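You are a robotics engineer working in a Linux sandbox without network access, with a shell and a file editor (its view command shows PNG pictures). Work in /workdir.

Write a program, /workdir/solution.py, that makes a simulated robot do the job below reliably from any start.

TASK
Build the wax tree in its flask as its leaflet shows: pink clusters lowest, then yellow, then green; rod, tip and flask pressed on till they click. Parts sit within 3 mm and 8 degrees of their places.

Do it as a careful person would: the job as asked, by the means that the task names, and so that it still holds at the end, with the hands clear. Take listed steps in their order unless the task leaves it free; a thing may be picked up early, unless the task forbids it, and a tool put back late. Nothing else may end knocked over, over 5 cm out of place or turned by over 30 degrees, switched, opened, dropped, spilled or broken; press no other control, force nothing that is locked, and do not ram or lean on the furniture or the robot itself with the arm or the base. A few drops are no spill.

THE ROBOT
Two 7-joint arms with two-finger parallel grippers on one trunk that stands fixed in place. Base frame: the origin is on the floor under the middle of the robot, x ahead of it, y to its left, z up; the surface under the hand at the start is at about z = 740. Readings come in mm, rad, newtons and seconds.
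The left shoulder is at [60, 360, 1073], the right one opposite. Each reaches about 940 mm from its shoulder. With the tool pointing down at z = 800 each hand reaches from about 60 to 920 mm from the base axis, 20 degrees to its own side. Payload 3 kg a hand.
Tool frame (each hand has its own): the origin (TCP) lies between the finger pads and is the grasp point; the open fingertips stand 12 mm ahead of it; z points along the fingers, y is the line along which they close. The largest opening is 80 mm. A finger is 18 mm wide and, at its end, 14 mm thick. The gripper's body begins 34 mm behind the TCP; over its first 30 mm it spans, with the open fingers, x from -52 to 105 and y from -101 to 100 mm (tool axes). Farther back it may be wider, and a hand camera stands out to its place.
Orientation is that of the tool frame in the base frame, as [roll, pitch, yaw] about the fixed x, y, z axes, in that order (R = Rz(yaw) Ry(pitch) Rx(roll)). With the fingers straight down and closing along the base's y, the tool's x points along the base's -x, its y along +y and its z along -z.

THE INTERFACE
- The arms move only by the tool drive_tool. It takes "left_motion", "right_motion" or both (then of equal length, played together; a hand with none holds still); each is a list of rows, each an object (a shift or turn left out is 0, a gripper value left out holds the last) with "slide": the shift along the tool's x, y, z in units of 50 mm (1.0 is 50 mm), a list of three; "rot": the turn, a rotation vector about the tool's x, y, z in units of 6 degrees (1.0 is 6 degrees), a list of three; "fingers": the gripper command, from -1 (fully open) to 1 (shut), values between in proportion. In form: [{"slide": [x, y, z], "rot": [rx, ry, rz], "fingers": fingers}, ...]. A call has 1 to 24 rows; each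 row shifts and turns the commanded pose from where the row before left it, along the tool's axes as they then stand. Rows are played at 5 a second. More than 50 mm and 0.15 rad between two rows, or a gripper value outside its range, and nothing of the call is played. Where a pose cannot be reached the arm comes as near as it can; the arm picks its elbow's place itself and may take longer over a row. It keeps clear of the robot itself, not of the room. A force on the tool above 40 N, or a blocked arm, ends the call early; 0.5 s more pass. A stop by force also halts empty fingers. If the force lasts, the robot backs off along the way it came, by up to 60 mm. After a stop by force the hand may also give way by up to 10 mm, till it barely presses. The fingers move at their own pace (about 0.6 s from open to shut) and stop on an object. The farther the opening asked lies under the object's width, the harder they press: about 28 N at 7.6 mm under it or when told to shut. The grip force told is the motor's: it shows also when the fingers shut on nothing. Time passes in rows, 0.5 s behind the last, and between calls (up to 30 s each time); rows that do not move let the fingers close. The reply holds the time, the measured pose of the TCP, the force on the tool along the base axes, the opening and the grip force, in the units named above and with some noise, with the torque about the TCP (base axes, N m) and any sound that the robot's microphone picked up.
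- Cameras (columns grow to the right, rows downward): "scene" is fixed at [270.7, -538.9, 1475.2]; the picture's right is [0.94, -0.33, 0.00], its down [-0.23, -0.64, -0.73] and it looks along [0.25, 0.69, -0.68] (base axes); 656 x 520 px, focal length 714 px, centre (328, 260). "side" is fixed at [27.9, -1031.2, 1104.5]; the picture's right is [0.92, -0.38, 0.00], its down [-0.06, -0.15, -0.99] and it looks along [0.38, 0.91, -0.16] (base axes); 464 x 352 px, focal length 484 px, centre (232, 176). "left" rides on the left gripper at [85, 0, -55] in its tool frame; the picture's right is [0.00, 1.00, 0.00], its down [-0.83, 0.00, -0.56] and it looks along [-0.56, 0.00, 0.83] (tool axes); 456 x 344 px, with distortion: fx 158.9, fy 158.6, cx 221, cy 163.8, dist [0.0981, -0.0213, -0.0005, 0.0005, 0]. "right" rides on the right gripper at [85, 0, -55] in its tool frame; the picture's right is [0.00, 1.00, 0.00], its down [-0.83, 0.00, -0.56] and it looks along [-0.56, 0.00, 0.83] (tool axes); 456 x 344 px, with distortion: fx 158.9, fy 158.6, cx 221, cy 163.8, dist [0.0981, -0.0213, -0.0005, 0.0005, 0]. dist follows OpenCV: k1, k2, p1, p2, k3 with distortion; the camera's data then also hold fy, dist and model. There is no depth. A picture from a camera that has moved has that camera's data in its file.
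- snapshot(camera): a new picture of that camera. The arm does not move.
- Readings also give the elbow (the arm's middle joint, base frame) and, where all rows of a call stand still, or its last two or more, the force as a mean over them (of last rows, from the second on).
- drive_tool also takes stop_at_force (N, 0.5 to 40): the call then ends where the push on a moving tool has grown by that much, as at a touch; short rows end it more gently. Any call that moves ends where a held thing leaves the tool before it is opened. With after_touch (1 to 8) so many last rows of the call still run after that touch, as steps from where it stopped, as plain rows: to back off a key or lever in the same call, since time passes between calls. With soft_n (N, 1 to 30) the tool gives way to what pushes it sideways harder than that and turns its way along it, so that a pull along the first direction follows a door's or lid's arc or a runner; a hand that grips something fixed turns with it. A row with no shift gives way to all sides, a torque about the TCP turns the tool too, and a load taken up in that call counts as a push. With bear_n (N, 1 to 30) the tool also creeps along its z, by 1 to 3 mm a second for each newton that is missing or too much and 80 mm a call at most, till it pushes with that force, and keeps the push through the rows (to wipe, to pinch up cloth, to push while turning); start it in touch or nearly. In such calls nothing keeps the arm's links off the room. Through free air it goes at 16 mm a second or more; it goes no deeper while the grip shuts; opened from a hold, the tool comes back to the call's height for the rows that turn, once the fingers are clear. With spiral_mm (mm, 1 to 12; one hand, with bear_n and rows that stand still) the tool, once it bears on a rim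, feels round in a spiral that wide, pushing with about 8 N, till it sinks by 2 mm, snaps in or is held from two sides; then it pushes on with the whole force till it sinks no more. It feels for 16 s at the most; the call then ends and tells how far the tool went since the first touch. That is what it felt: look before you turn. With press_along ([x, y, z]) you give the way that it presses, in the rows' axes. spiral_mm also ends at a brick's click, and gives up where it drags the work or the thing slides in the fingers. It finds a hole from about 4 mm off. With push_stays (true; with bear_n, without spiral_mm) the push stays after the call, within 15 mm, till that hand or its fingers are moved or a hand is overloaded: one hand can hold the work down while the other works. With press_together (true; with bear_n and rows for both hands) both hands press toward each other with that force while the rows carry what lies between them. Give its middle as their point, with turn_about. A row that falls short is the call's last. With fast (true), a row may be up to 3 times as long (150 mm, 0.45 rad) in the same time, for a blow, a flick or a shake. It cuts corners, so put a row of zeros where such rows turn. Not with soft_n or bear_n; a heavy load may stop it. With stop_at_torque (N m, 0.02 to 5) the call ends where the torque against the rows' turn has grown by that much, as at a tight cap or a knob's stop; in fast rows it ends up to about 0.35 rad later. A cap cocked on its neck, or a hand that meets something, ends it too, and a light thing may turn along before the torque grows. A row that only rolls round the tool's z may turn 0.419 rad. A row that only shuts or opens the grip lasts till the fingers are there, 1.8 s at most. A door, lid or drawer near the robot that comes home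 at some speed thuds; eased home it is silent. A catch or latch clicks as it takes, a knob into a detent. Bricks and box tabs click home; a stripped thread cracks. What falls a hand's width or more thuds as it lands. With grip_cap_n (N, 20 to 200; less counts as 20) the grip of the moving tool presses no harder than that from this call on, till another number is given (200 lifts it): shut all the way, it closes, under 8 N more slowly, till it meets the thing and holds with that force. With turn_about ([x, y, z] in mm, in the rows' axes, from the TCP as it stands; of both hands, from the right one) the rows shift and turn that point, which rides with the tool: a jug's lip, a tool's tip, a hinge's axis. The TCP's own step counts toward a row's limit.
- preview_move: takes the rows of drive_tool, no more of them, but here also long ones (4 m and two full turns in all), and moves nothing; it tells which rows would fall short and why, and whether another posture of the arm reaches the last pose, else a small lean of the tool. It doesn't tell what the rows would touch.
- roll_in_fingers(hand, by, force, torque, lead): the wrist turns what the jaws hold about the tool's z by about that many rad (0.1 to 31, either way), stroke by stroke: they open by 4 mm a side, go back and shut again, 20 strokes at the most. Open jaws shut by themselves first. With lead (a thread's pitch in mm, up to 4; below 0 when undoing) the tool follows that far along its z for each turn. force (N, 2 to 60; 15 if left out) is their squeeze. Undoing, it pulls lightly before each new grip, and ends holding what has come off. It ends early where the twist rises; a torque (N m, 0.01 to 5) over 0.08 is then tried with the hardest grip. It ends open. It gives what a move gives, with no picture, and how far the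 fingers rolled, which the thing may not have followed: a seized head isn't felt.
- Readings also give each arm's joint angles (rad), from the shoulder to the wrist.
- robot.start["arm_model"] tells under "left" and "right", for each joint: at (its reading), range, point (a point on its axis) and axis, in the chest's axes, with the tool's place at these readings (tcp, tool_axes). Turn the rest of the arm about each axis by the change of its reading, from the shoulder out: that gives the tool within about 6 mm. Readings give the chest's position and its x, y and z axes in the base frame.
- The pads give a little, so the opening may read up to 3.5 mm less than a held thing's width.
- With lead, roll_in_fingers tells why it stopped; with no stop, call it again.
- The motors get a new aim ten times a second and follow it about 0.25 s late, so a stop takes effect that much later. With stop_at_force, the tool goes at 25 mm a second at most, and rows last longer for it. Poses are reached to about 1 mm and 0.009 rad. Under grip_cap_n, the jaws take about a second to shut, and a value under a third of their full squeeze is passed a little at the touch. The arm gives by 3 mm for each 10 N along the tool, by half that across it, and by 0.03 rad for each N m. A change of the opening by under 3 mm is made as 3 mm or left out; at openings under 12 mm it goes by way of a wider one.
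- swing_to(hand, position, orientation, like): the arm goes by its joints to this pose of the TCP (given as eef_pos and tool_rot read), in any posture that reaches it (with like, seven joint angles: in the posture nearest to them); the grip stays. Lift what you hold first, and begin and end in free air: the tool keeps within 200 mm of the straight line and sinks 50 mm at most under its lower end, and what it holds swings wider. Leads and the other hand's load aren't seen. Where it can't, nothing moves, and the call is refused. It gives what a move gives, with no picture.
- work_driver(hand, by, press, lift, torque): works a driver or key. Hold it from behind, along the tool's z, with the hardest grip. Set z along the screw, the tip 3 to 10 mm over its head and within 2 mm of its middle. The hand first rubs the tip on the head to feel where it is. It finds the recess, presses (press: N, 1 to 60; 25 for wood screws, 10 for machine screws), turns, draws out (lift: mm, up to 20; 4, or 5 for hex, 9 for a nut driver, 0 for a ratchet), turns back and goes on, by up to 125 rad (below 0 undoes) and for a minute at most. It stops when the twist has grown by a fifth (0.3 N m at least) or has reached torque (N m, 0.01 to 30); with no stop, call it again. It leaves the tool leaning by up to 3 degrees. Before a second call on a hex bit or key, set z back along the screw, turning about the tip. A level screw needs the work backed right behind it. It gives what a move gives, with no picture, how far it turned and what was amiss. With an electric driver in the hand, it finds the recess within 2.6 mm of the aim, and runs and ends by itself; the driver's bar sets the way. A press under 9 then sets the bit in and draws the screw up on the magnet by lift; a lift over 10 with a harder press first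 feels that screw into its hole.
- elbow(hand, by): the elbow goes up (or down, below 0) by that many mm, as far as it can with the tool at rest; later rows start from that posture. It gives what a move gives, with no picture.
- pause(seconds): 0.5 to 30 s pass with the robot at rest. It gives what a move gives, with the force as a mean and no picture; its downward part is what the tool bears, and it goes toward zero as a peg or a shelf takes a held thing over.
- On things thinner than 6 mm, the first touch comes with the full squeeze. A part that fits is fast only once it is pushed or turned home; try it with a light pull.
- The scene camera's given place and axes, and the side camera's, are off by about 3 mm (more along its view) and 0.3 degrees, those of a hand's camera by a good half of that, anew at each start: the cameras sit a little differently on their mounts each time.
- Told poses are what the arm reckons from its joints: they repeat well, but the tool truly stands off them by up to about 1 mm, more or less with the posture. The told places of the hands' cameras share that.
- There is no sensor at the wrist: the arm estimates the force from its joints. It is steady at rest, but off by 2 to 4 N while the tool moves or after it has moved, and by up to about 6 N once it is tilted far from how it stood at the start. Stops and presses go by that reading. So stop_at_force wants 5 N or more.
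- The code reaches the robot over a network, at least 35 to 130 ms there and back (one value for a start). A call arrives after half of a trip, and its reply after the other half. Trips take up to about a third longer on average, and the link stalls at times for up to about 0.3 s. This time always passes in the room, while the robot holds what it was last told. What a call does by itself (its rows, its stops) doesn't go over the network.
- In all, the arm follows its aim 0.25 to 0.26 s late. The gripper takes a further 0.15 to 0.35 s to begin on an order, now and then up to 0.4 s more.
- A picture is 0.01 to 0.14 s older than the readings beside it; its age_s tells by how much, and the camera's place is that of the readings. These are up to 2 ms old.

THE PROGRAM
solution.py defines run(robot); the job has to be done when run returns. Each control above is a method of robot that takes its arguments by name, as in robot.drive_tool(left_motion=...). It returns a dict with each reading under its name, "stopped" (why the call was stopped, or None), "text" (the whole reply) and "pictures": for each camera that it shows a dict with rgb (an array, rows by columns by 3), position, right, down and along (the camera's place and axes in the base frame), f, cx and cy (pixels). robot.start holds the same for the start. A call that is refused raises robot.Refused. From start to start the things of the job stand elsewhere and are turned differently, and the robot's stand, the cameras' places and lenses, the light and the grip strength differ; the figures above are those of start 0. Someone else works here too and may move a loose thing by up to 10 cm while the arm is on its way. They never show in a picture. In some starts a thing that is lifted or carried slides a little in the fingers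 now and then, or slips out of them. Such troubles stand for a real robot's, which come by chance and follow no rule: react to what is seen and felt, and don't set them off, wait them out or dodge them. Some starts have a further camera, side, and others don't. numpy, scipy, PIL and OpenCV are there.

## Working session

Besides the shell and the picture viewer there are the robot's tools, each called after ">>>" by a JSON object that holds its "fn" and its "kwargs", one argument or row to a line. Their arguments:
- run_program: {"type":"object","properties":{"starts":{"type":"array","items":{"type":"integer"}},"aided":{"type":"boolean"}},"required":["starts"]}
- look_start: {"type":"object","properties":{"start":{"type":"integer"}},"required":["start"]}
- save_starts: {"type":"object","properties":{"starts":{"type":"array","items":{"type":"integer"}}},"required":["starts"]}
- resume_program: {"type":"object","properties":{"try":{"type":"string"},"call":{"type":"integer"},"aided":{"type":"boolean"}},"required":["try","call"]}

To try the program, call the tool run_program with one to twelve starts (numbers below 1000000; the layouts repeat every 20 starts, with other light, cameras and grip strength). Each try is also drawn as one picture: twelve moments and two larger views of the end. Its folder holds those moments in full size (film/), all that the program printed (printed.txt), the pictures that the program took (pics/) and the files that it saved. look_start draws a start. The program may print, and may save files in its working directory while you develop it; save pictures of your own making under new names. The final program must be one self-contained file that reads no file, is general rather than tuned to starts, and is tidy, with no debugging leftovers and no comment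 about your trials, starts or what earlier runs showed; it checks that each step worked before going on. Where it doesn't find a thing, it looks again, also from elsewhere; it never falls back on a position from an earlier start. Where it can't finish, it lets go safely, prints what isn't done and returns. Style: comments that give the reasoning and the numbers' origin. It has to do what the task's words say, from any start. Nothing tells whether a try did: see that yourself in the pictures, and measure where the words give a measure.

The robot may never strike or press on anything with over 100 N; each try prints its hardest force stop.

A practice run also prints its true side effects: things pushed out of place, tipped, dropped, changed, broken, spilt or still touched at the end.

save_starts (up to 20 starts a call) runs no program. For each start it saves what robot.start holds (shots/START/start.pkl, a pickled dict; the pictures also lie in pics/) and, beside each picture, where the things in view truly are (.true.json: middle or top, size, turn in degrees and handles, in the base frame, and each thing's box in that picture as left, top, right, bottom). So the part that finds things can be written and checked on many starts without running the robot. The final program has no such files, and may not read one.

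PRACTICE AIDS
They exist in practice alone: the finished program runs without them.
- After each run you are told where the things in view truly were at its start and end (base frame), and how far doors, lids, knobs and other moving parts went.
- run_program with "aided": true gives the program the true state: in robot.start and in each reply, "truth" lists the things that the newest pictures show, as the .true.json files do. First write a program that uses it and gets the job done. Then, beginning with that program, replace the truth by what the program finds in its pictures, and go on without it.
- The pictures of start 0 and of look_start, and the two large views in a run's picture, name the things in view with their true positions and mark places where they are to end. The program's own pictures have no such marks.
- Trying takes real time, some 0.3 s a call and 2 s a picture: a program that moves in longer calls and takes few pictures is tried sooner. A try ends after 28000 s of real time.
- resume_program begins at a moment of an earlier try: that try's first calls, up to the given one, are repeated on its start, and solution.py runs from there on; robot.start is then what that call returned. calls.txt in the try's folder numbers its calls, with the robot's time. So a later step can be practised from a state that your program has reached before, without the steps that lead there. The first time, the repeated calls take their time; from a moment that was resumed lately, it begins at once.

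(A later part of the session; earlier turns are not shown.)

>>> {"fn": "run_program", "kwargs": {
  "starts": [0,1,2,4,5,6],
  "aided": true
}}

```text
start 0: the program ran to its end; ended at 1423 s after 943 calls; force stops 0; side effects: none; picture: runs/037_start0/film.png
truly, at the start (base frame, mm): sprue base middle [491.0, 105.0, 748.0], turned 65.0 degrees; bead cluster middle [367.0, 120.0, 746.0], turned 156.0 degrees; bead cluster middle [442.0, 384.0, 746.0], turned 33.0 degrees; disc cluster middle [552.0, 324.0, 746.0], turned -86.0 degrees; disc cluster middle [410.0, 202.0, 746.0], turned -12.0 degrees; earring cluster middle [400.0, 50.0, 746.0], turned 108.0 degrees; earring cluster middle [329.0, 208.0, 746.0], turned -122.0 degrees; earring cluster middle [656.0, 357.0, 746.0], turned 104.0 degrees; earring cluster middle [301.0, 51.0, 746.0], turned 142.0 degrees; flask sleeve middle [638.0, 203.0, 757.0], turned -121.0 degrees; sprue rod middle [555.0, 20.0, 805.0], turned -90.0 degrees; wax tip middle [594.0, 118.0, 747.0], turned -49.0 degrees; casting flask middle [534.0, -126.0, 770.0], turned 91.0 degrees; hatch panel middle [540.0, -263.0, 786.0], turned 180.0 degrees; wax tree leaflet middle [804.0, 186.0, 873.0], turned -91.0 degrees; barrel panel middle [540.0, -305.0, 786.0], turned 0.0 degrees
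truly, at the end (base frame, mm): sprue base middle [490.0, 106.0, 748.0], turned 66.0 degrees; bead cluster middle [490.0, 105.0, 776.0], turned -60.0 degrees; bead cluster middle [490.0, 105.0, 766.0], turned 28.0 degrees; disc cluster middle [490.0, 105.0, 787.0], turned 27.0 degrees; disc cluster middle [490.0, 105.0, 798.0], turned -63.0 degrees; earring cluster middle [490.0, 106.0, 821.0], turned 116.0 degrees; earring cluster middle [490.0, 105.0, 843.0], turned 117.0 degrees; earring cluster middle [490.0, 105.0, 810.0], turned 27.0 degrees; earring cluster middle [490.0, 106.0, 832.0], turned -153.0 degrees; flask sleeve middle [490.0, 105.0, 877.0], turned -119.0 degrees; sprue rod middle [490.0, 106.0, 802.0], turned -90.0 degrees; wax tip middle [490.0, 106.0, 857.0], turned 26.0 degrees; casting flask middle [490.0, 106.0, 809.0], turned 15.0 degrees; wax tree leaflet middle [804.0, 186.0, 873.0], turned -91.0 degrees; hatch panel middle [540.0, -263.0, 786.0], turned 180.0 degrees; bearing bush middle [308.0, -425.0, 748.0], turned -90.0 degrees
cluster 3 (yellow): the yellow is not where it should be
sleeve: the sleeve has slid in the fingers
sleeve: stopped in row 1 (left hand): the held thing left the tool; the commanded pose is now the measured one
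sleeve: the sleeve has slid in the fingers
sleeve: the sleeve did not go home
sleeve: the sleeve did not go home
The tree stands in its flask.
[943 1423s] cpu 33

start 1: the program ran to its end; ended at 831 s after 558 calls; force stops 0; side effects: none; picture: runs/037_start1/film.png
truly, at the start (base frame, mm): sprue base middle [734.0, 231.0, 748.0], turned 81.0 degrees; bead cluster middle [745.0, 124.0, 746.0], turned -64.0 degrees; bead cluster middle [650.0, 152.0, 746.0], turned 2.0 degrees; disc cluster middle [592.0, 388.0, 746.0], turned 114.0 degrees; disc cluster middle [851.0, 326.0, 746.0], turned -56.0 degrees; earring cluster middle [566.0, 128.0, 746.0], turned 56.0 degrees; earring cluster middle [559.0, 239.0, 746.0], turned 94.0 degrees; earring cluster middle [622.0, 307.0, 746.0], turned 101.0 degrees; earring cluster middle [583.0, 7.0, 746.0], turned 119.0 degrees; flask sleeve middle [626.0, -125.0, 757.0], turned 75.0 degrees; sprue rod middle [755.0, 20.0, 805.0], turned -90.0 degrees; wax tip middle [630.0, 94.0, 747.0], turned 17.0 degrees; casting flask middle [795.0, -117.0, 770.0], turned -92.0 degrees; hatch panel middle [740.0, -263.0, 786.0], turned 180.0 degrees; barrel panel middle [740.0, -305.0, 786.0], turned 0.0 degrees; barrel panel middle [740.0, -343.0, 786.0], turned 0.0 degrees
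truly, at the end (base frame, mm): sprue base middle [736.0, 232.0, 748.0], turned 81.0 degrees; bead cluster middle [736.0, 232.0, 776.0], turned 94.0 degrees; bead cluster middle [736.0, 232.0, 765.0], turned 4.0 degrees; disc cluster middle [736.0, 232.0, 787.0], turned -176.0 degrees; disc cluster middle [736.0, 232.0, 798.0], turned -86.0 degrees; earring cluster middle [736.0, 232.0, 832.0], turned 7.0 degrees; earring cluster middle [736.0, 232.0, 821.0], turned -75.0 degrees; earring cluster middle [736.0, 232.0, 810.0], turned -175.0 degrees; earring cluster middle [736.0, 232.0, 843.0], turned -83.0 degrees; flask sleeve middle [736.0, 233.0, 877.0], turned 75.0 degrees; sprue rod middle [736.0, 232.0, 802.0], turned -91.0 degrees; wax tip middle [736.0, 232.0, 857.0], turned 16.0 degrees; casting flask middle [736.0, 232.0, 809.0], turned 57.0 degrees; wax tree leaflet middle [1012.0, 148.0, 873.0], turned -90.0 degrees; bearing bush middle [508.0, -425.0, 748.0], turned -90.0 degrees
The tree stands in its flask.
[558 831s] cpu 19

start 2: the program ran to its end; ended at 364 s after 235 calls; force stops 0; side effects: wax rod is still touched; picture: runs/037_start2/film.png
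truly, at the start (base frame, mm): sprue base middle [408.0, -88.0, 748.0], turned -1.0 degrees; bead cluster middle [518.0, 177.0, 746.0], turned 97.0 degrees; bead cluster middle [523.0, 456.0, 746.0], turned 37.0 degrees; disc cluster middle [609.0, 358.0, 746.0], turned -169.0 degrees; disc cluster middle [343.0, 26.0, 746.0], turned 82.0 degrees; earring cluster middle [542.0, 265.0, 746.0], turned 105.0 degrees; earring cluster middle [442.0, 269.0, 746.0], turned -10.0 degrees; earring cluster middle [524.0, 393.0, 746.0], turned -174.0 degrees; earring cluster middle [411.0, 208.0, 746.0], turned -102.0 degrees; flask sleeve middle [507.0, 78.0, 757.0], turned 31.0 degrees; sprue rod middle [605.0, 70.0, 805.0], turned -90.0 degrees; wax tip middle [442.0, 342.0, 747.0], turned -50.0 degrees; casting flask middle [621.0, -110.0, 770.0], turned -129.0 degrees; hatch panel middle [590.0, -213.0, 786.0], turned 180.0 degrees; barrel panel middle [590.0, -255.0, 786.0], turned 0.0 degrees; barrel panel middle [590.0, -293.0, 786.0], turned 0.0 degrees
truly, at the end (base frame, mm): sprue base middle [450.0, -51.0, 748.0], turned -92.0 degrees; bead cluster middle [518.0, 177.0, 746.0], turned 97.0 degrees; bead cluster middle [523.0, 456.0, 746.0], turned 37.0 degrees; disc cluster middle [609.0, 358.0, 746.0], turned -169.0 degrees; disc cluster middle [343.0, 26.0, 746.0], turned 82.0 degrees; earring cluster middle [542.0, 265.0, 746.0], turned 105.0 degrees; earring cluster middle [442.0, 269.0, 746.0], turned -10.0 degrees; earring cluster middle [524.0, 393.0, 746.0], turned -174.0 degrees; earring cluster middle [411.0, 208.0, 746.0], turned -102.0 degrees; flask sleeve middle [507.0, 78.0, 757.0], turned 31.0 degrees; sprue rod middle [450.0, -51.0, 820.0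], turned 180.0 degrees; wax tip middle [442.0, 342.0, 747.0], turned -50.0 degrees; casting flask middle [621.0, -110.0, 770.0], turned -129.0 degrees; end plate middle [458.0, -230.0, 753.0], turned -90.0 degrees; hatch panel middle [590.0, -213.0, 786.0], turned 180.0 degrees; barrel panel middle [590.0, -255.0, 786.0], turned 0.0 degrees
rod: the rod is not where it should be
rod: the rod is not where it should be
rod: the rod is not where it should be
rod: the rod is not where it should be
rod: the rod is not where it should be
rod: the rod is not where it should be
Not done: rod, cluster 1 (pink), cluster 2 (pink), cluster 3 (yellow), cluster 4 (yellow), cluster 5 (green), cluster 6 (green), c
[235 364s] cpu 44

start 4: the program ran to its end; ended at 922 s after 612 calls; force stops 0; side effects: none; picture: runs/037_start4/film.png
truly, at the start (base frame, mm): sprue base middle [723.0, 251.0, 748.0], turned -166.0 degrees; bead cluster middle [566.0, 416.0, 746.0], turned 173.0 degrees; bead cluster middle [646.0, 162.0, 746.0], turned -151.0 degrees; disc cluster middle [598.0, 86.0, 746.0], turned -42.0 degrees; disc cluster middle [385.0, 266.0, 746.0], turned -99.0 degrees; earring cluster middle [648.0, 345.0, 746.0], turned 40.0 degrees; earring cluster middle [562.0, 232.0, 746.0], turned 144.0 degrees; earring cluster middle [522.0, -2.0, 746.0], turned -1.0 degrees; earring cluster middle [413.0, 116.0, 746.0], turned -90.0 degrees; flask sleeve middle [439.0, -84.0, 757.0], turned -154.0 degrees; sprue rod middle [655.0, 20.0, 805.0], turned -90.0 degrees; wax tip middle [517.0, 163.0, 747.0], turned -144.0 degrees; casting flask middle [643.0, -125.0, 770.0], turned 148.0 degrees; hatch panel middle [640.0, -263.0, 786.0], turned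 180.0 degrees; barrel panel middle [640.0, -305.0, 786.0], turned 0.0 degrees; barrel panel middle [640.0, -343.0, 786.0], turned 0.0 degrees
truly, at the end (base frame, mm): sprue base middle [726.0, 251.0, 748.0], turned -166.0 degrees; earring cluster middle [726.0, 251.0, 843.0], turned -86.0 degrees; flask sleeve middle [726.0, 251.0, 877.0], turned -152.0 degrees; sprue rod middle [726.0, 251.0, 802.0], turned -89.0 degrees; wax tip middle [726.0, 251.0, 857.0], turned -148.0 degrees; casting flask middle [726.0, 251.0, 809.0], turned 90.0 degrees; wax tree leaflet middle [910.0, 183.0, 873.0], turned -90.0 degrees; bearing bush middle [408.0, -425.0, 748.0], turned -90.0 degrees; contact ring middle [465.0, -454.0, 746.0], turned -90.0 degrees; shaft spacer middle [475.0, -398.0, 751.0], turned -90.0 degrees
The tree stands in its flask.
[612 922s] cpu 18

start 5: the program ran to its end; ended at 1174 s after 757 calls; force stops 0; side effects: wax flask is still touched; picture: runs/037_start5/film.png
truly, at the start (base frame, mm): sprue base middle [491.0, 181.0, 748.0], turned 155.0 degrees; bead cluster middle [451.0, 297.0, 746.0], turned -86.0 degrees; bead cluster middle [502.0, 516.0, 746.0], turned -168.0 degrees; disc cluster middle [642.0, 328.0, 746.0], turned -126.0 degrees; disc cluster middle [578.0, 24.0, 746.0], turned 143.0 degrees; earring cluster middle [593.0, 258.0, 746.0], turned 18.0 degrees; earring cluster middle [666.0, 175.0, 746.0], turned 47.0 degrees; earring cluster middle [394.0, 157.0, 746.0], turned -30.0 degrees; earring cluster middle [556.0, 325.0, 746.0], turned -177.0 degrees; flask sleeve middle [344.0, 307.0, 757.0], turned 153.0 degrees; sprue rod middle [605.0, 120.0, 805.0], turned -90.0 degrees;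 wax tip middle [573.0, 176.0, 747.0], turned -119.0 degrees; casting flask middle [415.0, -13.0, 770.0], turned 76.0 degrees; hatch panel middle [590.0, -163.0, 786.0], turned 180.0 degrees; barrel panel middle [590.0, -205.0, 786.0], turned 0.0 degrees; barrel panel middle [590.0, -243.0, 786.0], turned 0.0 degrees
truly, at the end (base frame, mm): sprue base middle [489.0, 186.0, 748.0], turned 155.0 degrees; bead cluster middle [489.0, 186.0, 776.0], turned 94.0 degrees; bead cluster middle [489.0, 186.0, 766.0], turned -176.0 degrees; disc cluster middle [489.0, 187.0, 787.0], turned -175.0 degrees; disc cluster middle [490.0, 187.0, 798.0], turned 94.0 degrees; earring cluster middle [489.0, 187.0, 832.0], turned 5.0 degrees; earring cluster middle [489.0, 187.0, 843.0], turned 88.0 degrees; earring cluster middle [489.0, 187.0, 821.0], turned 92.0 degrees; earring cluster middle [489.0, 186.0, 810.0], turned 6.0 degrees; flask sleeve middle [344.0, 307.0, 757.0], turned 153.0 degrees; sprue rod middle [489.0, 186.0, 802.0], turned -90.0 degrees; wax tip middle [489.0, 186.0, 857.0], turned -121.0 degrees; casting flask middle [385.0, 118.0, 970.0], turned 30.0 degrees; end plate middle [458.0, -180.0, 753.0], turned -90.0 degrees; bearing bush middle [358.0, -325.0, 748.0], turned -90.0 degrees; contact ring middle [415.0, -354.0, 746.0], turned -90.0 degrees
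tip: the tip is not where it should be
flask: the flask did not go home
flask: the flask did not go home
Not done: flask, sleeve; there is no room to put the flask down.
[757 1174s] cpu 26

start 6: the program ran to its end; ended at 1083 s after 701 calls; force stops 1, the hardest at 57 N; side effects: none; picture: runs/037_start6/film.png
truly, at the start (base frame, mm): sprue base middle [514.0, -51.0, 748.0], turned -122.0 degrees; bead cluster middle [799.0, 232.0, 746.0], turned -118.0 degrees; bead cluster middle [503.0, 46.0, 746.0], turned -137.0 degrees; disc cluster middle [492.0, 261.0, 746.0], turned 123.0 degrees; disc cluster middle [642.0, 26.0, 746.0], turned -57.0 degrees; earring cluster middle [828.0, 171.0, 746.0], turned -175.0 degrees; earring cluster middle [610.0, 153.0, 746.0], turned -51.0 degrees; earring cluster middle [721.0, 381.0, 746.0], turned 164.0 degrees; earring cluster middle [597.0, 305.0, 746.0], turned 21.0 degrees; flask sleeve middle [648.0, -65.0, 757.0], turned -34.0 degrees; sprue rod middle [755.0, 20.0, 805.0], turned -90.0 degrees; wax tip middle [743.0, 201.0, 747.0], turned -24.0 degrees; casting flask middle [790.0, -120.0, 770.0], turned 11.0 degrees; end plate middle [608.0, -280.0, 753.0], turned -90.0 degrees; hatch panel middle [740.0, -263.0, 786.0], turned 180.0 degrees; barrel panel middle [740.0, -305.0, 786.0], turned 0.0 degrees
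truly, at the end (base frame, mm): sprue base middle [515.0, -50.0, 748.0], turned -121.0 degrees; bead cluster middle [516.0, -49.0, 776.0], turned -120.0 degrees; bead cluster middle [516.0, -49.0, 766.0], turned 150.0 degrees; disc cluster middle [515.0, -50.0, 787.0], turned -30.0 degrees; disc cluster middle [516.0, -50.0, 798.0], turned 59.0 degrees; earring cluster middle [516.0, -50.0, 843.0], turned 60.0 degrees; earring cluster middle [515.0, -50.0, 832.0], turned 150.0 degrees; earring cluster middle [516.0, -50.0, 810.0], turned -33.0 degrees; earring cluster middle [515.0, -50.0, 821.0], turned 60.0 degrees; flask sleeve middle [516.0, -50.0, 877.0], turned -35.0 degrees; sprue rod middle [515.0, -50.0, 802.0], turned -90.0 degrees; wax tip middle [515.0, -50.0, 857.0], turned -24.0 degrees; casting flask middle [515.0, -50.0, 809.0], turned 150.0 degrees; end plate middle [608.0, -280.0, 753.0], turned -90.0 degrees; hatch panel middle [740.0, -263.0, 786.0], turned 180.0 degrees; barrel panel middle [740.0, -305.0, 786.0], turned 0.0 degrees
The tree stands in its flask.
[701 1083s] cpu 21
```

```bash
cd /workdir
for s in 0 1 4 5 6; do echo "== $s"; grep -h "TOP\|TWIST\|twist" runs/037_start$s/log.txt | cut -d']' -f2- | tr -d '.' | tr -s ' ' | tr '\n' ';'; echo; done; for s in 0 1 2 4 5 6; do echo "== $s"; grep -h "INHAND" runs/037_start$s/log.txt | tr -s ' ' | sed 's/ [0-9]*s\] INHAND//; s/tilt /t/' | cut -d' ' -f1-8 | tr '\n' ';' | cut -c1-1900; echo; done
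```

```text
== 0
 STOP drive_tool stopped in row 5 (left hand): the force on the tool changed by as much as was asked; the commanded pose now li [4918, 1054, 8464] [00, 04, 15]; STOP drive_tool stopped in row 9 (left hand): the force on the tool changed by as much as was asked; the commanded pose now li [4918, 1058, 8390] [06, -01, 41]; TOP [0]; TOP [0 6]; TWIST 1 -60; TOP [0 1]; TOP [ 0 3 -42]; TWIST 2 420; TOP [0 3 0]; TOP [0 3 0 1]; TOP [0 3 0 1 1]; TOP [0 3 0 1 1 7]; TWIST 5 -70; TOP [ 0 3 -1 1 1 0]; TOP [ 0 3 -1 1 1 0 2]; TWIST on purpose 5 -6; TOP [ 0 3 -1 1 1 -6 -4]; TWIST 5 60; TOP [ 0 2 -1 0 0 -1 1]; TOP [ 0 2 -2 0 0 -1 1 0]; STOP drive_tool stopped in row 8 (left hand): the force on the tool changed by as much as was asked; the commanded pose now li [4903, 1061, 8675] [03, 08, 36]; TOP [ 0 2 -1 -1 0 -2 0 0]; STOP drive_tool stopped in row 10 (left hand): the force on the tool changed by as much as was asked; the commanded pose now l [3917, -702, 7766] [-08, 08, -10]; STOP drive_tool stopped in row 3 (left hand): the force on the tool changed by as much as was asked; the commanded pose now li [4803, -457, 8552] [-13, -04, -20]; STOP drive_tool stopped in row 8 (left hand): the force on the tool changed by as much as was asked; the commanded pose now li [4905, 1054, 8647] [-01, 00, -14]; STOP drive_tool stopped in row 7 (left hand): the force on the tool changed by as much as was asked; the commanded pose now li [4908, 1054, 8646] [-10, 04, 13]; STOP drive_tool stopped in row 1 (left hand): the held thing left the tool; the commanded pose is now the measured one [3713, -796, 9410] [11, 16, 13]; STOP drive_tool stopped in row 6 (left hand): the force on the tool changed by as much as was asked; the commanded pose now li [3696, -805, 7802] [12, 05, 17]; STOP drive_tool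 stopped in row 6 (left hand): the force on the tool changed by as much as was asked; the commanded pose now li [4918, 731, 9043] [12, 08, 05]; STOP drive_tool stopped in row 7 (left hand): the force on the tool changed by as much as was asked; the commanded pose now li [3704, -793, 7780] [12, 00, 05]; STOP drive_tool stopped in row 7 (left hand): the force on the tool changed by as much as was asked; the commanded pose now li [4915, 730, 9027] [-04, 00, 19]; STOP drive_tool stopped in row 8 (left hand): the force on the tool changed by as much as was asked; the commanded pose now li [3699, -801, 7745] [05, 01, 00]; STOP drive_tool stopped in row 10 (left hand): the force on the tool changed by as much as was asked; the commanded pose now l [4901, 746, 8930] [-11, -02, 20];
== 1
 STOP drive_tool stopped in row 6 (left hand): the force on the tool changed by as much as was asked; the commanded pose now li [7346, 2303, 8470] [12, 10, 01]; STOP drive_tool stopped in row 10 (left hand): the force on the tool changed by as much as was asked; the commanded pose now l [7363, 2305, 8399] [09, 07, 15]; TOP [0]; TOP [0 0]; TOP [0 0 0]; TWIST on purpose 1 -11; twist trouble the hand has no room to turn the pink; TOP [0 0 0 0]; TWIST on purpose 3 -6; twist trouble the hand has no room to turn the yellow; TOP [ 0 0 0 0 -2]; TOP [0 0 0 0 0 9]; TWIST 5 -90; twist trouble the hand has no room to turn the green; TOP [0 0 0 0 0 9 2]; TWIST 5 -90; twist trouble the hand has no room to turn the green; TOP [ 0 0 0 0 1 11 3 3]; TWIST 5 -110; twist trouble the hand has no room to turn the green; STOP drive_tool stopped in row 9 (left hand): the force on the tool changed by as much as was asked; the commanded pose now li [7341, 2310, 8639] [17, 19, 10]; TOP [ 0 0 0 0 1 11 3 3]; STOP drive_tool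 stopped in row 9 (left hand): the force on the tool changed by as much as was asked; the commanded pose now li [5757, 712, 7756] [03, 20, -47]; STOP drive_tool stopped in row 3 (left hand): the force on the tool changed by as much as was asked; the commanded pose now li [5914, 1412, 8557] [04, 12, -54]; STOP drive_tool stopped in row 8 (left hand): the force on the tool changed by as much as was asked; the commanded pose now li [7347, 2310, 8647] [09, 18, -24]; STOP drive_tool stopped in row 10 (left hand): the force on the tool changed by as much as was asked; the commanded pose now l [7523, 2055, 8950] [03, 22, -10];
== 4
 STOP drive_tool stopped in row 6 (left hand): the force on the tool changed by as much as was asked; the commanded pose now li [7226, 2512, 8464] [19, 12, 00]; TOP [0]; TOP [0 0]; TWIST on purpose 1 -12; twist trouble the hand has no room to turn the pink; TOP [ 0 0 -1]; TOP [ 0 0 -1 0]; TWIST on purpose 2 -6; TOP [ 0 0 -7 -6]; TWIST 2 70; TOP [0 0 0 1]; TOP [ 0 0 0 -1 -6]; TWIST 4 60; TOP [ 0 0 0 -1 0]; TOP [ 0 0 0 -1 0 -1]; TOP [ 0 0 0 -1 0 -1 2]; TOP [ 0 0 0 -1 0 -1 2 0]; STOP drive_tool stopped in row 8 (left hand): the force on the tool changed by as much as was asked; the commanded pose now li [7244, 2513, 8667] [06, 08, 06]; TOP [0 0 0 0 1 1 3 1]; STOP drive_tool stopped in row 9 (left hand): the force on the tool changed by as much as was asked; the commanded pose now li [4898, 1119, 7758] [08, 12, -20]; STOP drive_tool stopped in row 3 (left hand): the force on the tool changed by as much as was asked; the commanded pose now li [4905, 2041, 8553] [09, -33, -15]; STOP drive_tool stopped in row 9 (left hand): the force on the tool changed by as much as was asked; the commanded pose now li [7243, 2522, 8645] [14, -08, -20]; STOP drive_tool stopped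 in row 11 (left hand): the force on the tool changed by as much as was asked; the commanded pose now l [7261, 2218, 8934] [00, -07, 09];
== 5
 STOP drive_tool stopped in row 6 (left hand): the force on the tool changed by as much as was asked; the commanded pose now li [4925, 1813, 8473] [-14, -06, 03]; STOP drive_tool stopped in row 10 (left hand): the force on the tool changed by as much as was asked; the commanded pose now l [4914, 1813, 8393] [-09, -03, 37]; TOP [0]; TOP [ 0 -15]; TWIST 1 150; TOP [ 0 -2]; TOP [ 0 -2 -1]; TOP [ 0 -1 1 0]; TOP [ 0 -1 1 0 0]; TOP [ 0 -1 1 0 0 0]; TWIST on purpose 5 -11; TOP [ 0 -2 1 0 0 -10]; TWIST 5 100; TOP [ 0 -1 1 0 0 0]; TOP [ 0 -1 1 0 0 0 -2]; TOP [ 0 -1 1 0 0 0 -2 -3]; TWIST on purpose 7 19; TOP [ 0 -1 1 0 0 1 2 16]; TWIST 7 -160; TOP [ 0 -1 1 0 0 0 2 0]; STOP drive_tool stopped in row 8 (left hand): the force on the tool changed by as much as was asked; the commanded pose now li [4911, 1830, 8663] [03, 02, -07]; TOP [ 0 -1 1 0 0 0 2 0]; STOP drive_tool stopped in row 9 (left hand): the force on the tool changed by as much as was asked; the commanded pose now li [3912, 297, 7763] [-21, 10, -10]; STOP drive_tool stopped in row 3 (left hand): the force on the tool changed by as much as was asked; the commanded pose now li [4731, 749, 8551] [-02, 29, -40]; STOP drive_tool stopped in row 5 (left hand): the force on the tool changed by as much as was asked; the commanded pose now li [4914, 1843, 8723] [-11, 15, -40]; STOP drive_tool stopped in row 6 (left hand): the force on the tool changed by as much as was asked; the commanded pose now li [4916, 1840, 8724] [-11, -01, -28]; STOP drive_tool stopped in row 9 (left hand): the force on the tool changed by as much as was asked; the commanded pose now li [4929, 1837, 8730] [-01, -06, 01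]; STOP drive_tool stopped in row 10 (left hand): the force on the tool changed by as much as was asked; the commanded pose now l [4931, 1819, 8724] [-28, -03, 09]; STOP drive_tool stopped in row 9 (left hand): the force on the tool changed by as much as was asked; the commanded pose now li [5307, 3702, 8585] [-13, -06, -33]; STOP drive_tool stopped in row 5 (left hand): the force on the tool changed by as much as was asked; the commanded pose now li [4919, 1833, 8743] [-02, -13, -33]; STOP drive_tool stopped in row 6 (left hand): the force on the tool changed by as much as was asked; the commanded pose now li [4918, 1831, 8741] [04, -22, -22]; STOP drive_tool stopped in row 9 (left hand): the force on the tool changed by as much as was asked; the commanded pose now li [4922, 1828, 8739] [14, -05, -14]; STOP drive_tool stopped in row 10 (left hand): the force on the tool changed by as much as was asked; the commanded pose now l [4934, 1812, 8731] [-23, -17, -06];
== 6
 STOP drive_tool stopped in row 6 (left hand): the force on the tool changed by as much as was asked; the commanded pose now li [5141, -516, 8465] [-01, -11, 05]; STOP drive_tool stopped in row 10 (left hand): the force on the tool changed by as much as was asked; the commanded pose now l [5145, -521, 8391] [-09, -07, 31]; TOP [0]; TOP [0 1]; TOP [ 0 1 -6]; TWIST 2 60; TOP [0 1 0]; TOP [ 0 1 0 -3]; TOP [ 0 1 0 -3 -8]; TWIST 4 80; TOP [ 0 1 1 -3 -1]; TWIST on purpose 3 -5; TOP [ 0 1 1 -8 -10]; TWIST 3 80; TOP [ 0 1 1 -0 -2]; TOP [ 0 1 1 -0 -2 1]; TOP [ 0 1 1 -0 -2 1 0]; TWIST on purpose 5 15; TOP [ 0 0 -0 -1 -2 15 14]; TWIST 5 -150; TOP [ 0 1 1 0 -3 1 0]; STOP drive_tool stopped in row 1 (left hand): the held thing left the tool; the commanded pose is now the measured one [8270, 1698, 7602] [07, 02, -04]; TOP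 [ 0 0 0 -1 -3 0 -1 0]; STOP drive_tool stopped in row 9 (left hand): the force on the tool changed by as much as was asked; the commanded pose now li [5150, -513, 8665] [06, 05, -18]; TOP [ 0 0 0 -1 -3 0 -1 0]; STOP drive_tool stopped in row 8 (right hand): the force on the tool changed by as much as was asked; the commanded pose now l [3299, 3300, 11209] [00, -02, 08]; STOP drive_tool stopped in row 3 (left hand): the force on the tool changed by as much as was asked; the commanded pose now li [5025, 2298, 8557] [00, 02, -17]; STOP drive_tool stopped in row 10 (left hand): the force on the tool changed by as much as was asked; the commanded pose now l [5164, -496, 8647] [16, -07, -14]; STOP drive_tool stopped in row 8 (left hand): the force on the tool passed its limit at 57 N (the readings are from after the [5158, -497, 8627] [09, 03, -11]; STOP drive_tool stopped in row 11 (left hand): the force on the tool changed by as much as was asked; the commanded pose now l [5231, -795, 8940] [08, -06, 11];
== 0
[45 rod [-0.3 1. -0.3] t0 9.8 28.2;[47 rod [ 0.3 1.1 -0.3] t1 9.8;[83 pink [ 0.4 -0.1 0.3] t0 45.7;[86 pink [ 0.1 -0.5 0.1] t2 45.7;[125 pink [0.5 0.3 0. ] t0 45.8;[131 pink [ 0.4 -0. 0.3] t3 45.8;[230 yellow [0.4 0. 0.3] t0 44.3 1.9;[234 yellow [-0.2 -0.2 0.2] t0 44.3 2.0;[292 yellow [-0.5 0.7 -0.2] t0 44.5 1.2;[298 yellow [-0.3 0.6 0.5] t0 44.5 1.0;[336 green [ 0.5 0.3 -0.2] t0 46.4;[340 green [ 0.5 0.1 -0.8] t0 46.4;[378 green [ 0.1 0.1 -0.8] t0 46.4;[384 green [-0. 0.7 -0.3] t0 46.4 1.2;[448 green [ 0.6 0.6 -0.5] t0 46.4;[451 green [ 0.6 0.5 -0.4] t4 46.4;[540 green [-1.1 -0.2 -0.2] t0 46.4 0.6;[562 green [-0. -0.2 -0.5] t0 46.1 1.7;[567 green [-0.1 0. -0.9] t0 46.1 2.4;[604 tip [ 0.2 0.4 -1.9] t0 16.1;[653 flask [-0.2 -0.4 0.9] t90 59.6 28.1;[696 flask [ 0.1 1.1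 -0.2] t180 59.6;[723 sleeve [-0. -0.2 6.9] t1 4.7 27.9;[771 sleeve [-0.3 -0.1 6.3] t0 4.6 28.3;[774 sleeve [0.2 0.2 6.3] t0 4.6 28.0;[822 sleeve [-0.4 0.3 -0.5] t0 4.9 27.9;[828 sleeve [-0.2 -0.2 3.9] t0 4.8 28.1;[878 sleeve [ 0.1 0. -0.6] t1 4.9;[885 sleeve [-0.1 -0.3 -0.9] t2 5.0 28.1;[934 sleeve [ 0.9 0.3 -1. ] t1;

== 1
[45 rod [ 0. -0. 0.1] t0 9.9;[47 rod [-0.5 -0. 0.3] t0 9.9 28.8;[85 pink [-0.9 0.6 -0.3] t0 45.8 1.4;[91 pink [-0.7 -0.1 0.4] t0 45.8 1.6;[130 pink [ 0.3 0.2 -0.1] t0 46.0;[136 pink [ 0.2 -0. -0.1] t0 46.0;[175 yellow [ 0.7 -0.3 0.4] t0 44.5;[178 yellow [ 0.2 0.2 -0.4] t1 44.5;[219 yellow [ 0.4 -0. -0.2] t0 44.5;[224 yellow [0.3 0.2 0.3] t0 44.5 1.4;[263 green [ 0.4 -0.5 -0.7] t0 46.3;[267 green [ 0.4 -0.4 -0.6] t0 46.3;[305 green [ 0.7 -0.1 -0.9] t0 46.3;[311 green [ 0.8 -0.1 -0.9] t2 46.3;[349 green [-0.2 -0.4 -0.3] t0 46.3 1.0;[355 green [-0. -0.3 -0.8] t0 46.3 0.8;[394 green [ 0.8 0.6 -0.4] t0 46.3;[397 green [ 0.1 0.2 -0.9] t10 46.3;[437 tip [ 0.9 0.4 -1.2] t0 16.1;[481 flask [0. 0.3 0. ] t90 59.8;[525 flask [-1. -0.1 -0.1] t180 59.8 29.2;[552 sleeve [ 0. -0.1 2.4] t0 4.7;

== 2
[46 base [0.1 0.1 0.1] t0 68.0 14.4;[67 rod [ 0.2 0. 22.4] t0 8.8;[69 rod [ 0.3 0.1 21.6] t0 8.8;[73 rod [ 0.5 0.8 21.6] t20 8.8;[76 rod [-0. 0.1 22. ] t20 8.8;[79 rod [ 0.5 -0.5 21.7] t20 8.8;[82 rod [ 0.1 0.1 22. ] t10;[85 rod [ 0.2 0.1 21.9] t10 8.8;[88 rod [ 0.5 -0.3 21.5] t10 8.8;[91 rod [-0.2 0.5 21.5] t0 8.8 27.9;[94 rod [-0.2 -0. 22. ] t0 8.8;[97 rod [-0.1 -0. 21.4] t0 8.8 28.0;[100 rod [-0.5 0.4 24.3] t0 8.8 28.3;[102 rod [-0.1 0.3 24.1] t0 8.8 27.9;[106 rod [ 0.4 0.5 24.2] t20 8.8;[109 rod [ 0.5 -0. 24.3] t20 8.8;[112 rod [ 0.7 0.3 24. ] t20;[115 rod [-0.1 0.3 24.1] t10 8.8 28.4;[118 rod [ 0.1 -0.6 24.3] t10 8.8;[121 rod [ 0.6 -0.4 23.8] t10 8.8;[124 rod [-0.1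 -0. 24.6] t0 8.8 28.0;[127 rod [ 0. 0.2 24.3] t0 8.8;[130 rod [ 0.1 0. 24.7] t0 8.8;[134 rod [-0.6 0.5 23.9] t0 8.8 27.7;[136 rod [-0.8 -0.2 24.3] t0 8.8 28.1;[140 rod [ 0. 0.2 23.9] t20 8.8;[143 rod [ 0.2 0.2 24.8] t20 8.8;[146 rod [ 0.7 -0.3 24.7] t20 8.8;[149 rod [ 0. -0. 23.9] t10 8.8;[152 rod [ 0.6 0.5 24.2] t10 8.8;[155 rod [ 0.5 -0.1 24.1] t10 8.8;[158 rod [ 0.2 -0.1 23.7] t0 8.8;[161 rod [ 0.3 0.1 24.2] t0 8.8;[164 rod [-0.6 0.7 24.3] t0 8.8 28.0;[167 rod [-0.2 -0.4 24.5] t0 8.8 27.7;[169 rod [-0.6 0. 24.4] t0 8.8 27.6;[173 rod [-0.1 -0.3 23.9] t20 8.8 27.7;[176 rod [-0.6 -0.6 24.6] t20 8.8 28.2;[179 rod [ 0.4 0.4 24.8] t20 8.8;[182 rod [-1.9 -0.5 25.5] t8 8.8 27.7;[185 rod [-1.6 0.2 25.1] t8 8.8 28.1;[188 rod [-2.4 0.2 25.4] t8 8.8 27.7;[191 rod [-1.7 0.4 25.7] t2 8.8 27.8;[194 rod [-2.5 0.1 25.1] t2 8.8 27.9;[197 rod [-2.1 0.6 25.8] t2 8.8 27.8;[200 rod [-2.3 0.2 25.3] t2 8.8 27.9;[202 rod [-2.4 0.6 24.9] t2 8.8 27.8;[206 rod [-2. 0.4 25.5] t18 8.8 27.4;[209 rod [-1.4 0. 25.6] t18 8.8 27.7;[212 rod [-1.8 0.2 25.1] t18 8.8 27.4;[215 rod [-1.3 0. 25.9] t8 8.8 27.8;[218 rod [-1.6 -0.1 25.5] t8 8.8 28.0;[221 rod [-2.2 -0.4 24.8] t8 8.8 27.9;[224 rod [-1.8 -0.6 25.6] t3 8.8 27.5;[227 rod [-1.7 -0.

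== 4
[46 rod [-0.8 -1.2 -0.4] t0 9.9 36.9;[48 rod [-0.6 -0.7 0.2] t0 9.9 37.5;[88 pink [ 0.7 -0.3 -0.6] t0 45.5;[92 pink [ 1. -0.6 0.1] t1 45.5;[131 pink [-0.8 -0.9 0. ] t1 45.9;[134 pink [-0.9 -0.4 0. ] t1 45.9;[176 yellow [0.7 0.3 0. ] t0 44.6;[179 yellow [ 1.4 0.5 -0.6] t0 44.6;[217 yellow [ 0.5 -0.5 -0.1] t0 44.6;[221 yellow [ 0.2 -0.5 -0. ] t0;[301 green [-0.8 -0.2 -0.7] t0 46.5 1.4;[307 green [-0.6 -0.4 -0.1] t0 46.5 1.1;[367 green [ 0.8 -0.7 -0.6] t1 46.5;[370 green [ 0.9 -0.6 -0. ] t0;[410 green [ 0.4 0.3 -1. ] t0;[416 green [-0.2 0.1 -1.1] t7 46.5 0.9;[454 green [-0.5 -0.4 -0.6] t0 46.5 1.3;[457 green [-0. -0.8 -0.4] t0 46.5 0.9;[494 tip [ 0.1 -0.7 -0.5] t0 15.8;[535 flask [0.7 0.4 0.5] t90 59.4 37.0;[577 flask [ 0.3 -0.3 -0.9] t0 59.7;[603 sleeve [ 0.9 -1.1 0.2] t0 4.6;

== 5
[46 rod [ 0.4 -0.6 0.4] t0 9.8;[48 rod [-0.4 -0.3 -0.3] t0 9.8 41.0;[86 pink [ 0.6 -0. -0.1] t0 45.5;[89 pink [ 0.5 -0.3 0.2] t0 45.5;[128 pink [ 0.1 0.1 -0.5] t0 45.6;[134 pink [ 0.4 -0.1 -0.4] t1 45.6;[192 yellow [-0.5 -0.4 0. ] t0 44.4;[196 yellow [-1.2 -0. -0.3] t0 44.4 1.7;[234 yellow [ 0.3 -0.8 0.3] t0 44.4;[237 yellow [ 0.7 -0.4 -0.2] t0 44.4;[275 green [-0. -0.5 -0.9] t0 46.3 1.6;[281 green [-0.4 -0.2 -0.4] t0 46.3 1.4;[322 green [ 0.7 -0.8 -0.7] t0 46.3;[325 green [ 1.5 -0. -0.2] t0 46.3;[407 green [ 0.4 -0.3 0.3] t0 46.3;[413 green [ 0.1 -0.5 -0.7] t5 46.3;[451 green [ 1. -0.1 -0.7] t0 46.3;[454 green [ 0.3 0.2 -0.5] t0 46.3;[565 tip [ 0.8 -0.2 -0.7] t0 15.9;[607 flask [ 0.5 -1. 0.2] t90 59.5;[652 flask [ 0.4 1.2 -0.4] t0 59.7;[663 flask [ 2.8 0.8 -0.3] t3 59.6;[709 flask [ 6.9 0.2 -0.6] t0 59.6;[721 flask [ 9.8 -0.1 -1.1] t3 59.6;[724 flask [10.3 -0.1 -0.9] t3 59.6 41.3;[727 flask [10. 0.2 -0.1] t3 59.6 41.6;[730 flask [ 9.4 -0.1 -0.8] t3 59.6;[733 flask [ 9.2 -0.1 -0.9] t3 59.6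;[736 flask [ 9.6 -0.3 -1.1] t3 59.6;[739 flask [ 9.9 -0.5 -0.3] t3 59.6;[742 flask [ 9.7 -0.5 -0.7] t3 59.6;[745 flask [ 9.9 -0.3 -0.1] t3 59.6;[748 flask [ 9.8 0.1 -0.2] t3 59.6;[751 flask [ 9.6 -0.5 -0. ] t3;[754 flask [10. 0.4 -0.1] t3 59.6 41.7;[757 flask [ 9.9 -0.2 -0.4] t3 59.6;

== 6
[45 rod [-0.1 -0.2 0.6] t0 9.8 36.0;[47 rod [-0.3 0.2 0. ] t0 9.8;[83 pink [-0.3 -0.2 0.7] t0 45.8 0.9;[89 pink [-0.1 -0. 0.5] t0 45.8 1.2;[128 pink [-0.2 0.9 0.1] t0 45.6 2.4;[134 pink [-0.1 0.9 0.5] t1 45.6 2.5;[173 yellow [-0.8 0.7 -0.2] t0 44.2 2.9;[176 yellow [-0.2 0.8 0.1] t0 44.2 3.1;[236 yellow [-0.3 1.2 -0.6] t1 44.4 1.3;[242 yellow [-0.1 0.5 -0.3] t1 44.4 1.6;[280 green [-0.6 -0.1 -0.4] t0 46.3 1.4;[284 green [ 0. -0.2 -0.6] t3 46.3;[379 green [ 0.1 0.2 -0.2] t0 46.3;[383 green [ 0.7 0.3 -0.1] t4 46.3;[421 green [-0.1 -0.4 -0.6] t0 46.3 1.7;[424 green [-0.1 0.8 -0.1] t0 46.3 0.7;[506 green [ 2.2 -0.3 -0.9] t6 16.1;[528 green [ 0.1 -0. -0.5] t0 46.3;[534 green [ 0.6 0.2 -0.8] t4 46.3;[571 tip [-0.6 0.8 -1.1] t0 16.1 36.1;[624 flask [-0.5 0.1 0.7] t92 59.5 35.9;[667 flask [-0.6 0.6 -0.6] t179 59.5 35.8;[694 sleeve [-1. 0.2 -0.2] t0 4.8 36.5;
```

```bash
cd /workdir; ls; wc -l src/*; cat mk.sh exp.sh
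```

```text
__pycache__
ds.py
e1.py
e2.py
exp.sh
exp022.py
exp_head.py
fitleaf.py
hist.py
layouts.pkl
lib0.py
lk.py
lk2.py
mk.sh
mont.py
mounts.pkl
pics
rooms.pkl
runs
shots
solution.py
sr.py
src
start0
t1.py
t10.py
t11.py
t12.py
t13.py
t14.py
t15.py
t2.py
t3.py
t4.py
t5.py
t6.py
t7.py
t8.py
t9.py
tb.py
tools.py
truth_all.txt
v
   69 src/a_head.py
   76 src/b_shapes.py
  235 src/c_vision.py
  121 src/d_room.py
  166 src/e_arm.py
  145 src/f_plan.py
  334 src/g_bench.py
  235 src/h_job.py
   87 src/z_dev.py
 1468 total
#!/bin/sh
# mk.sh [dev]: builds solution.py from src
cd /workdir; cat src/[a-y]_*.py > solution.py; [ "$1" = dev ] && cat src/z_dev.py >> solution.py; python3 -m py_compile solution.py
#!/bin/sh
# exp.sh file.py : solution = src + dev + file (which redefines _run)
cd /workdir; ./mk.sh dev; echo "G[\"all\"] = True" >> solution.py; cat $1 >> solution.py; python3 -m py_compile solution.py
```

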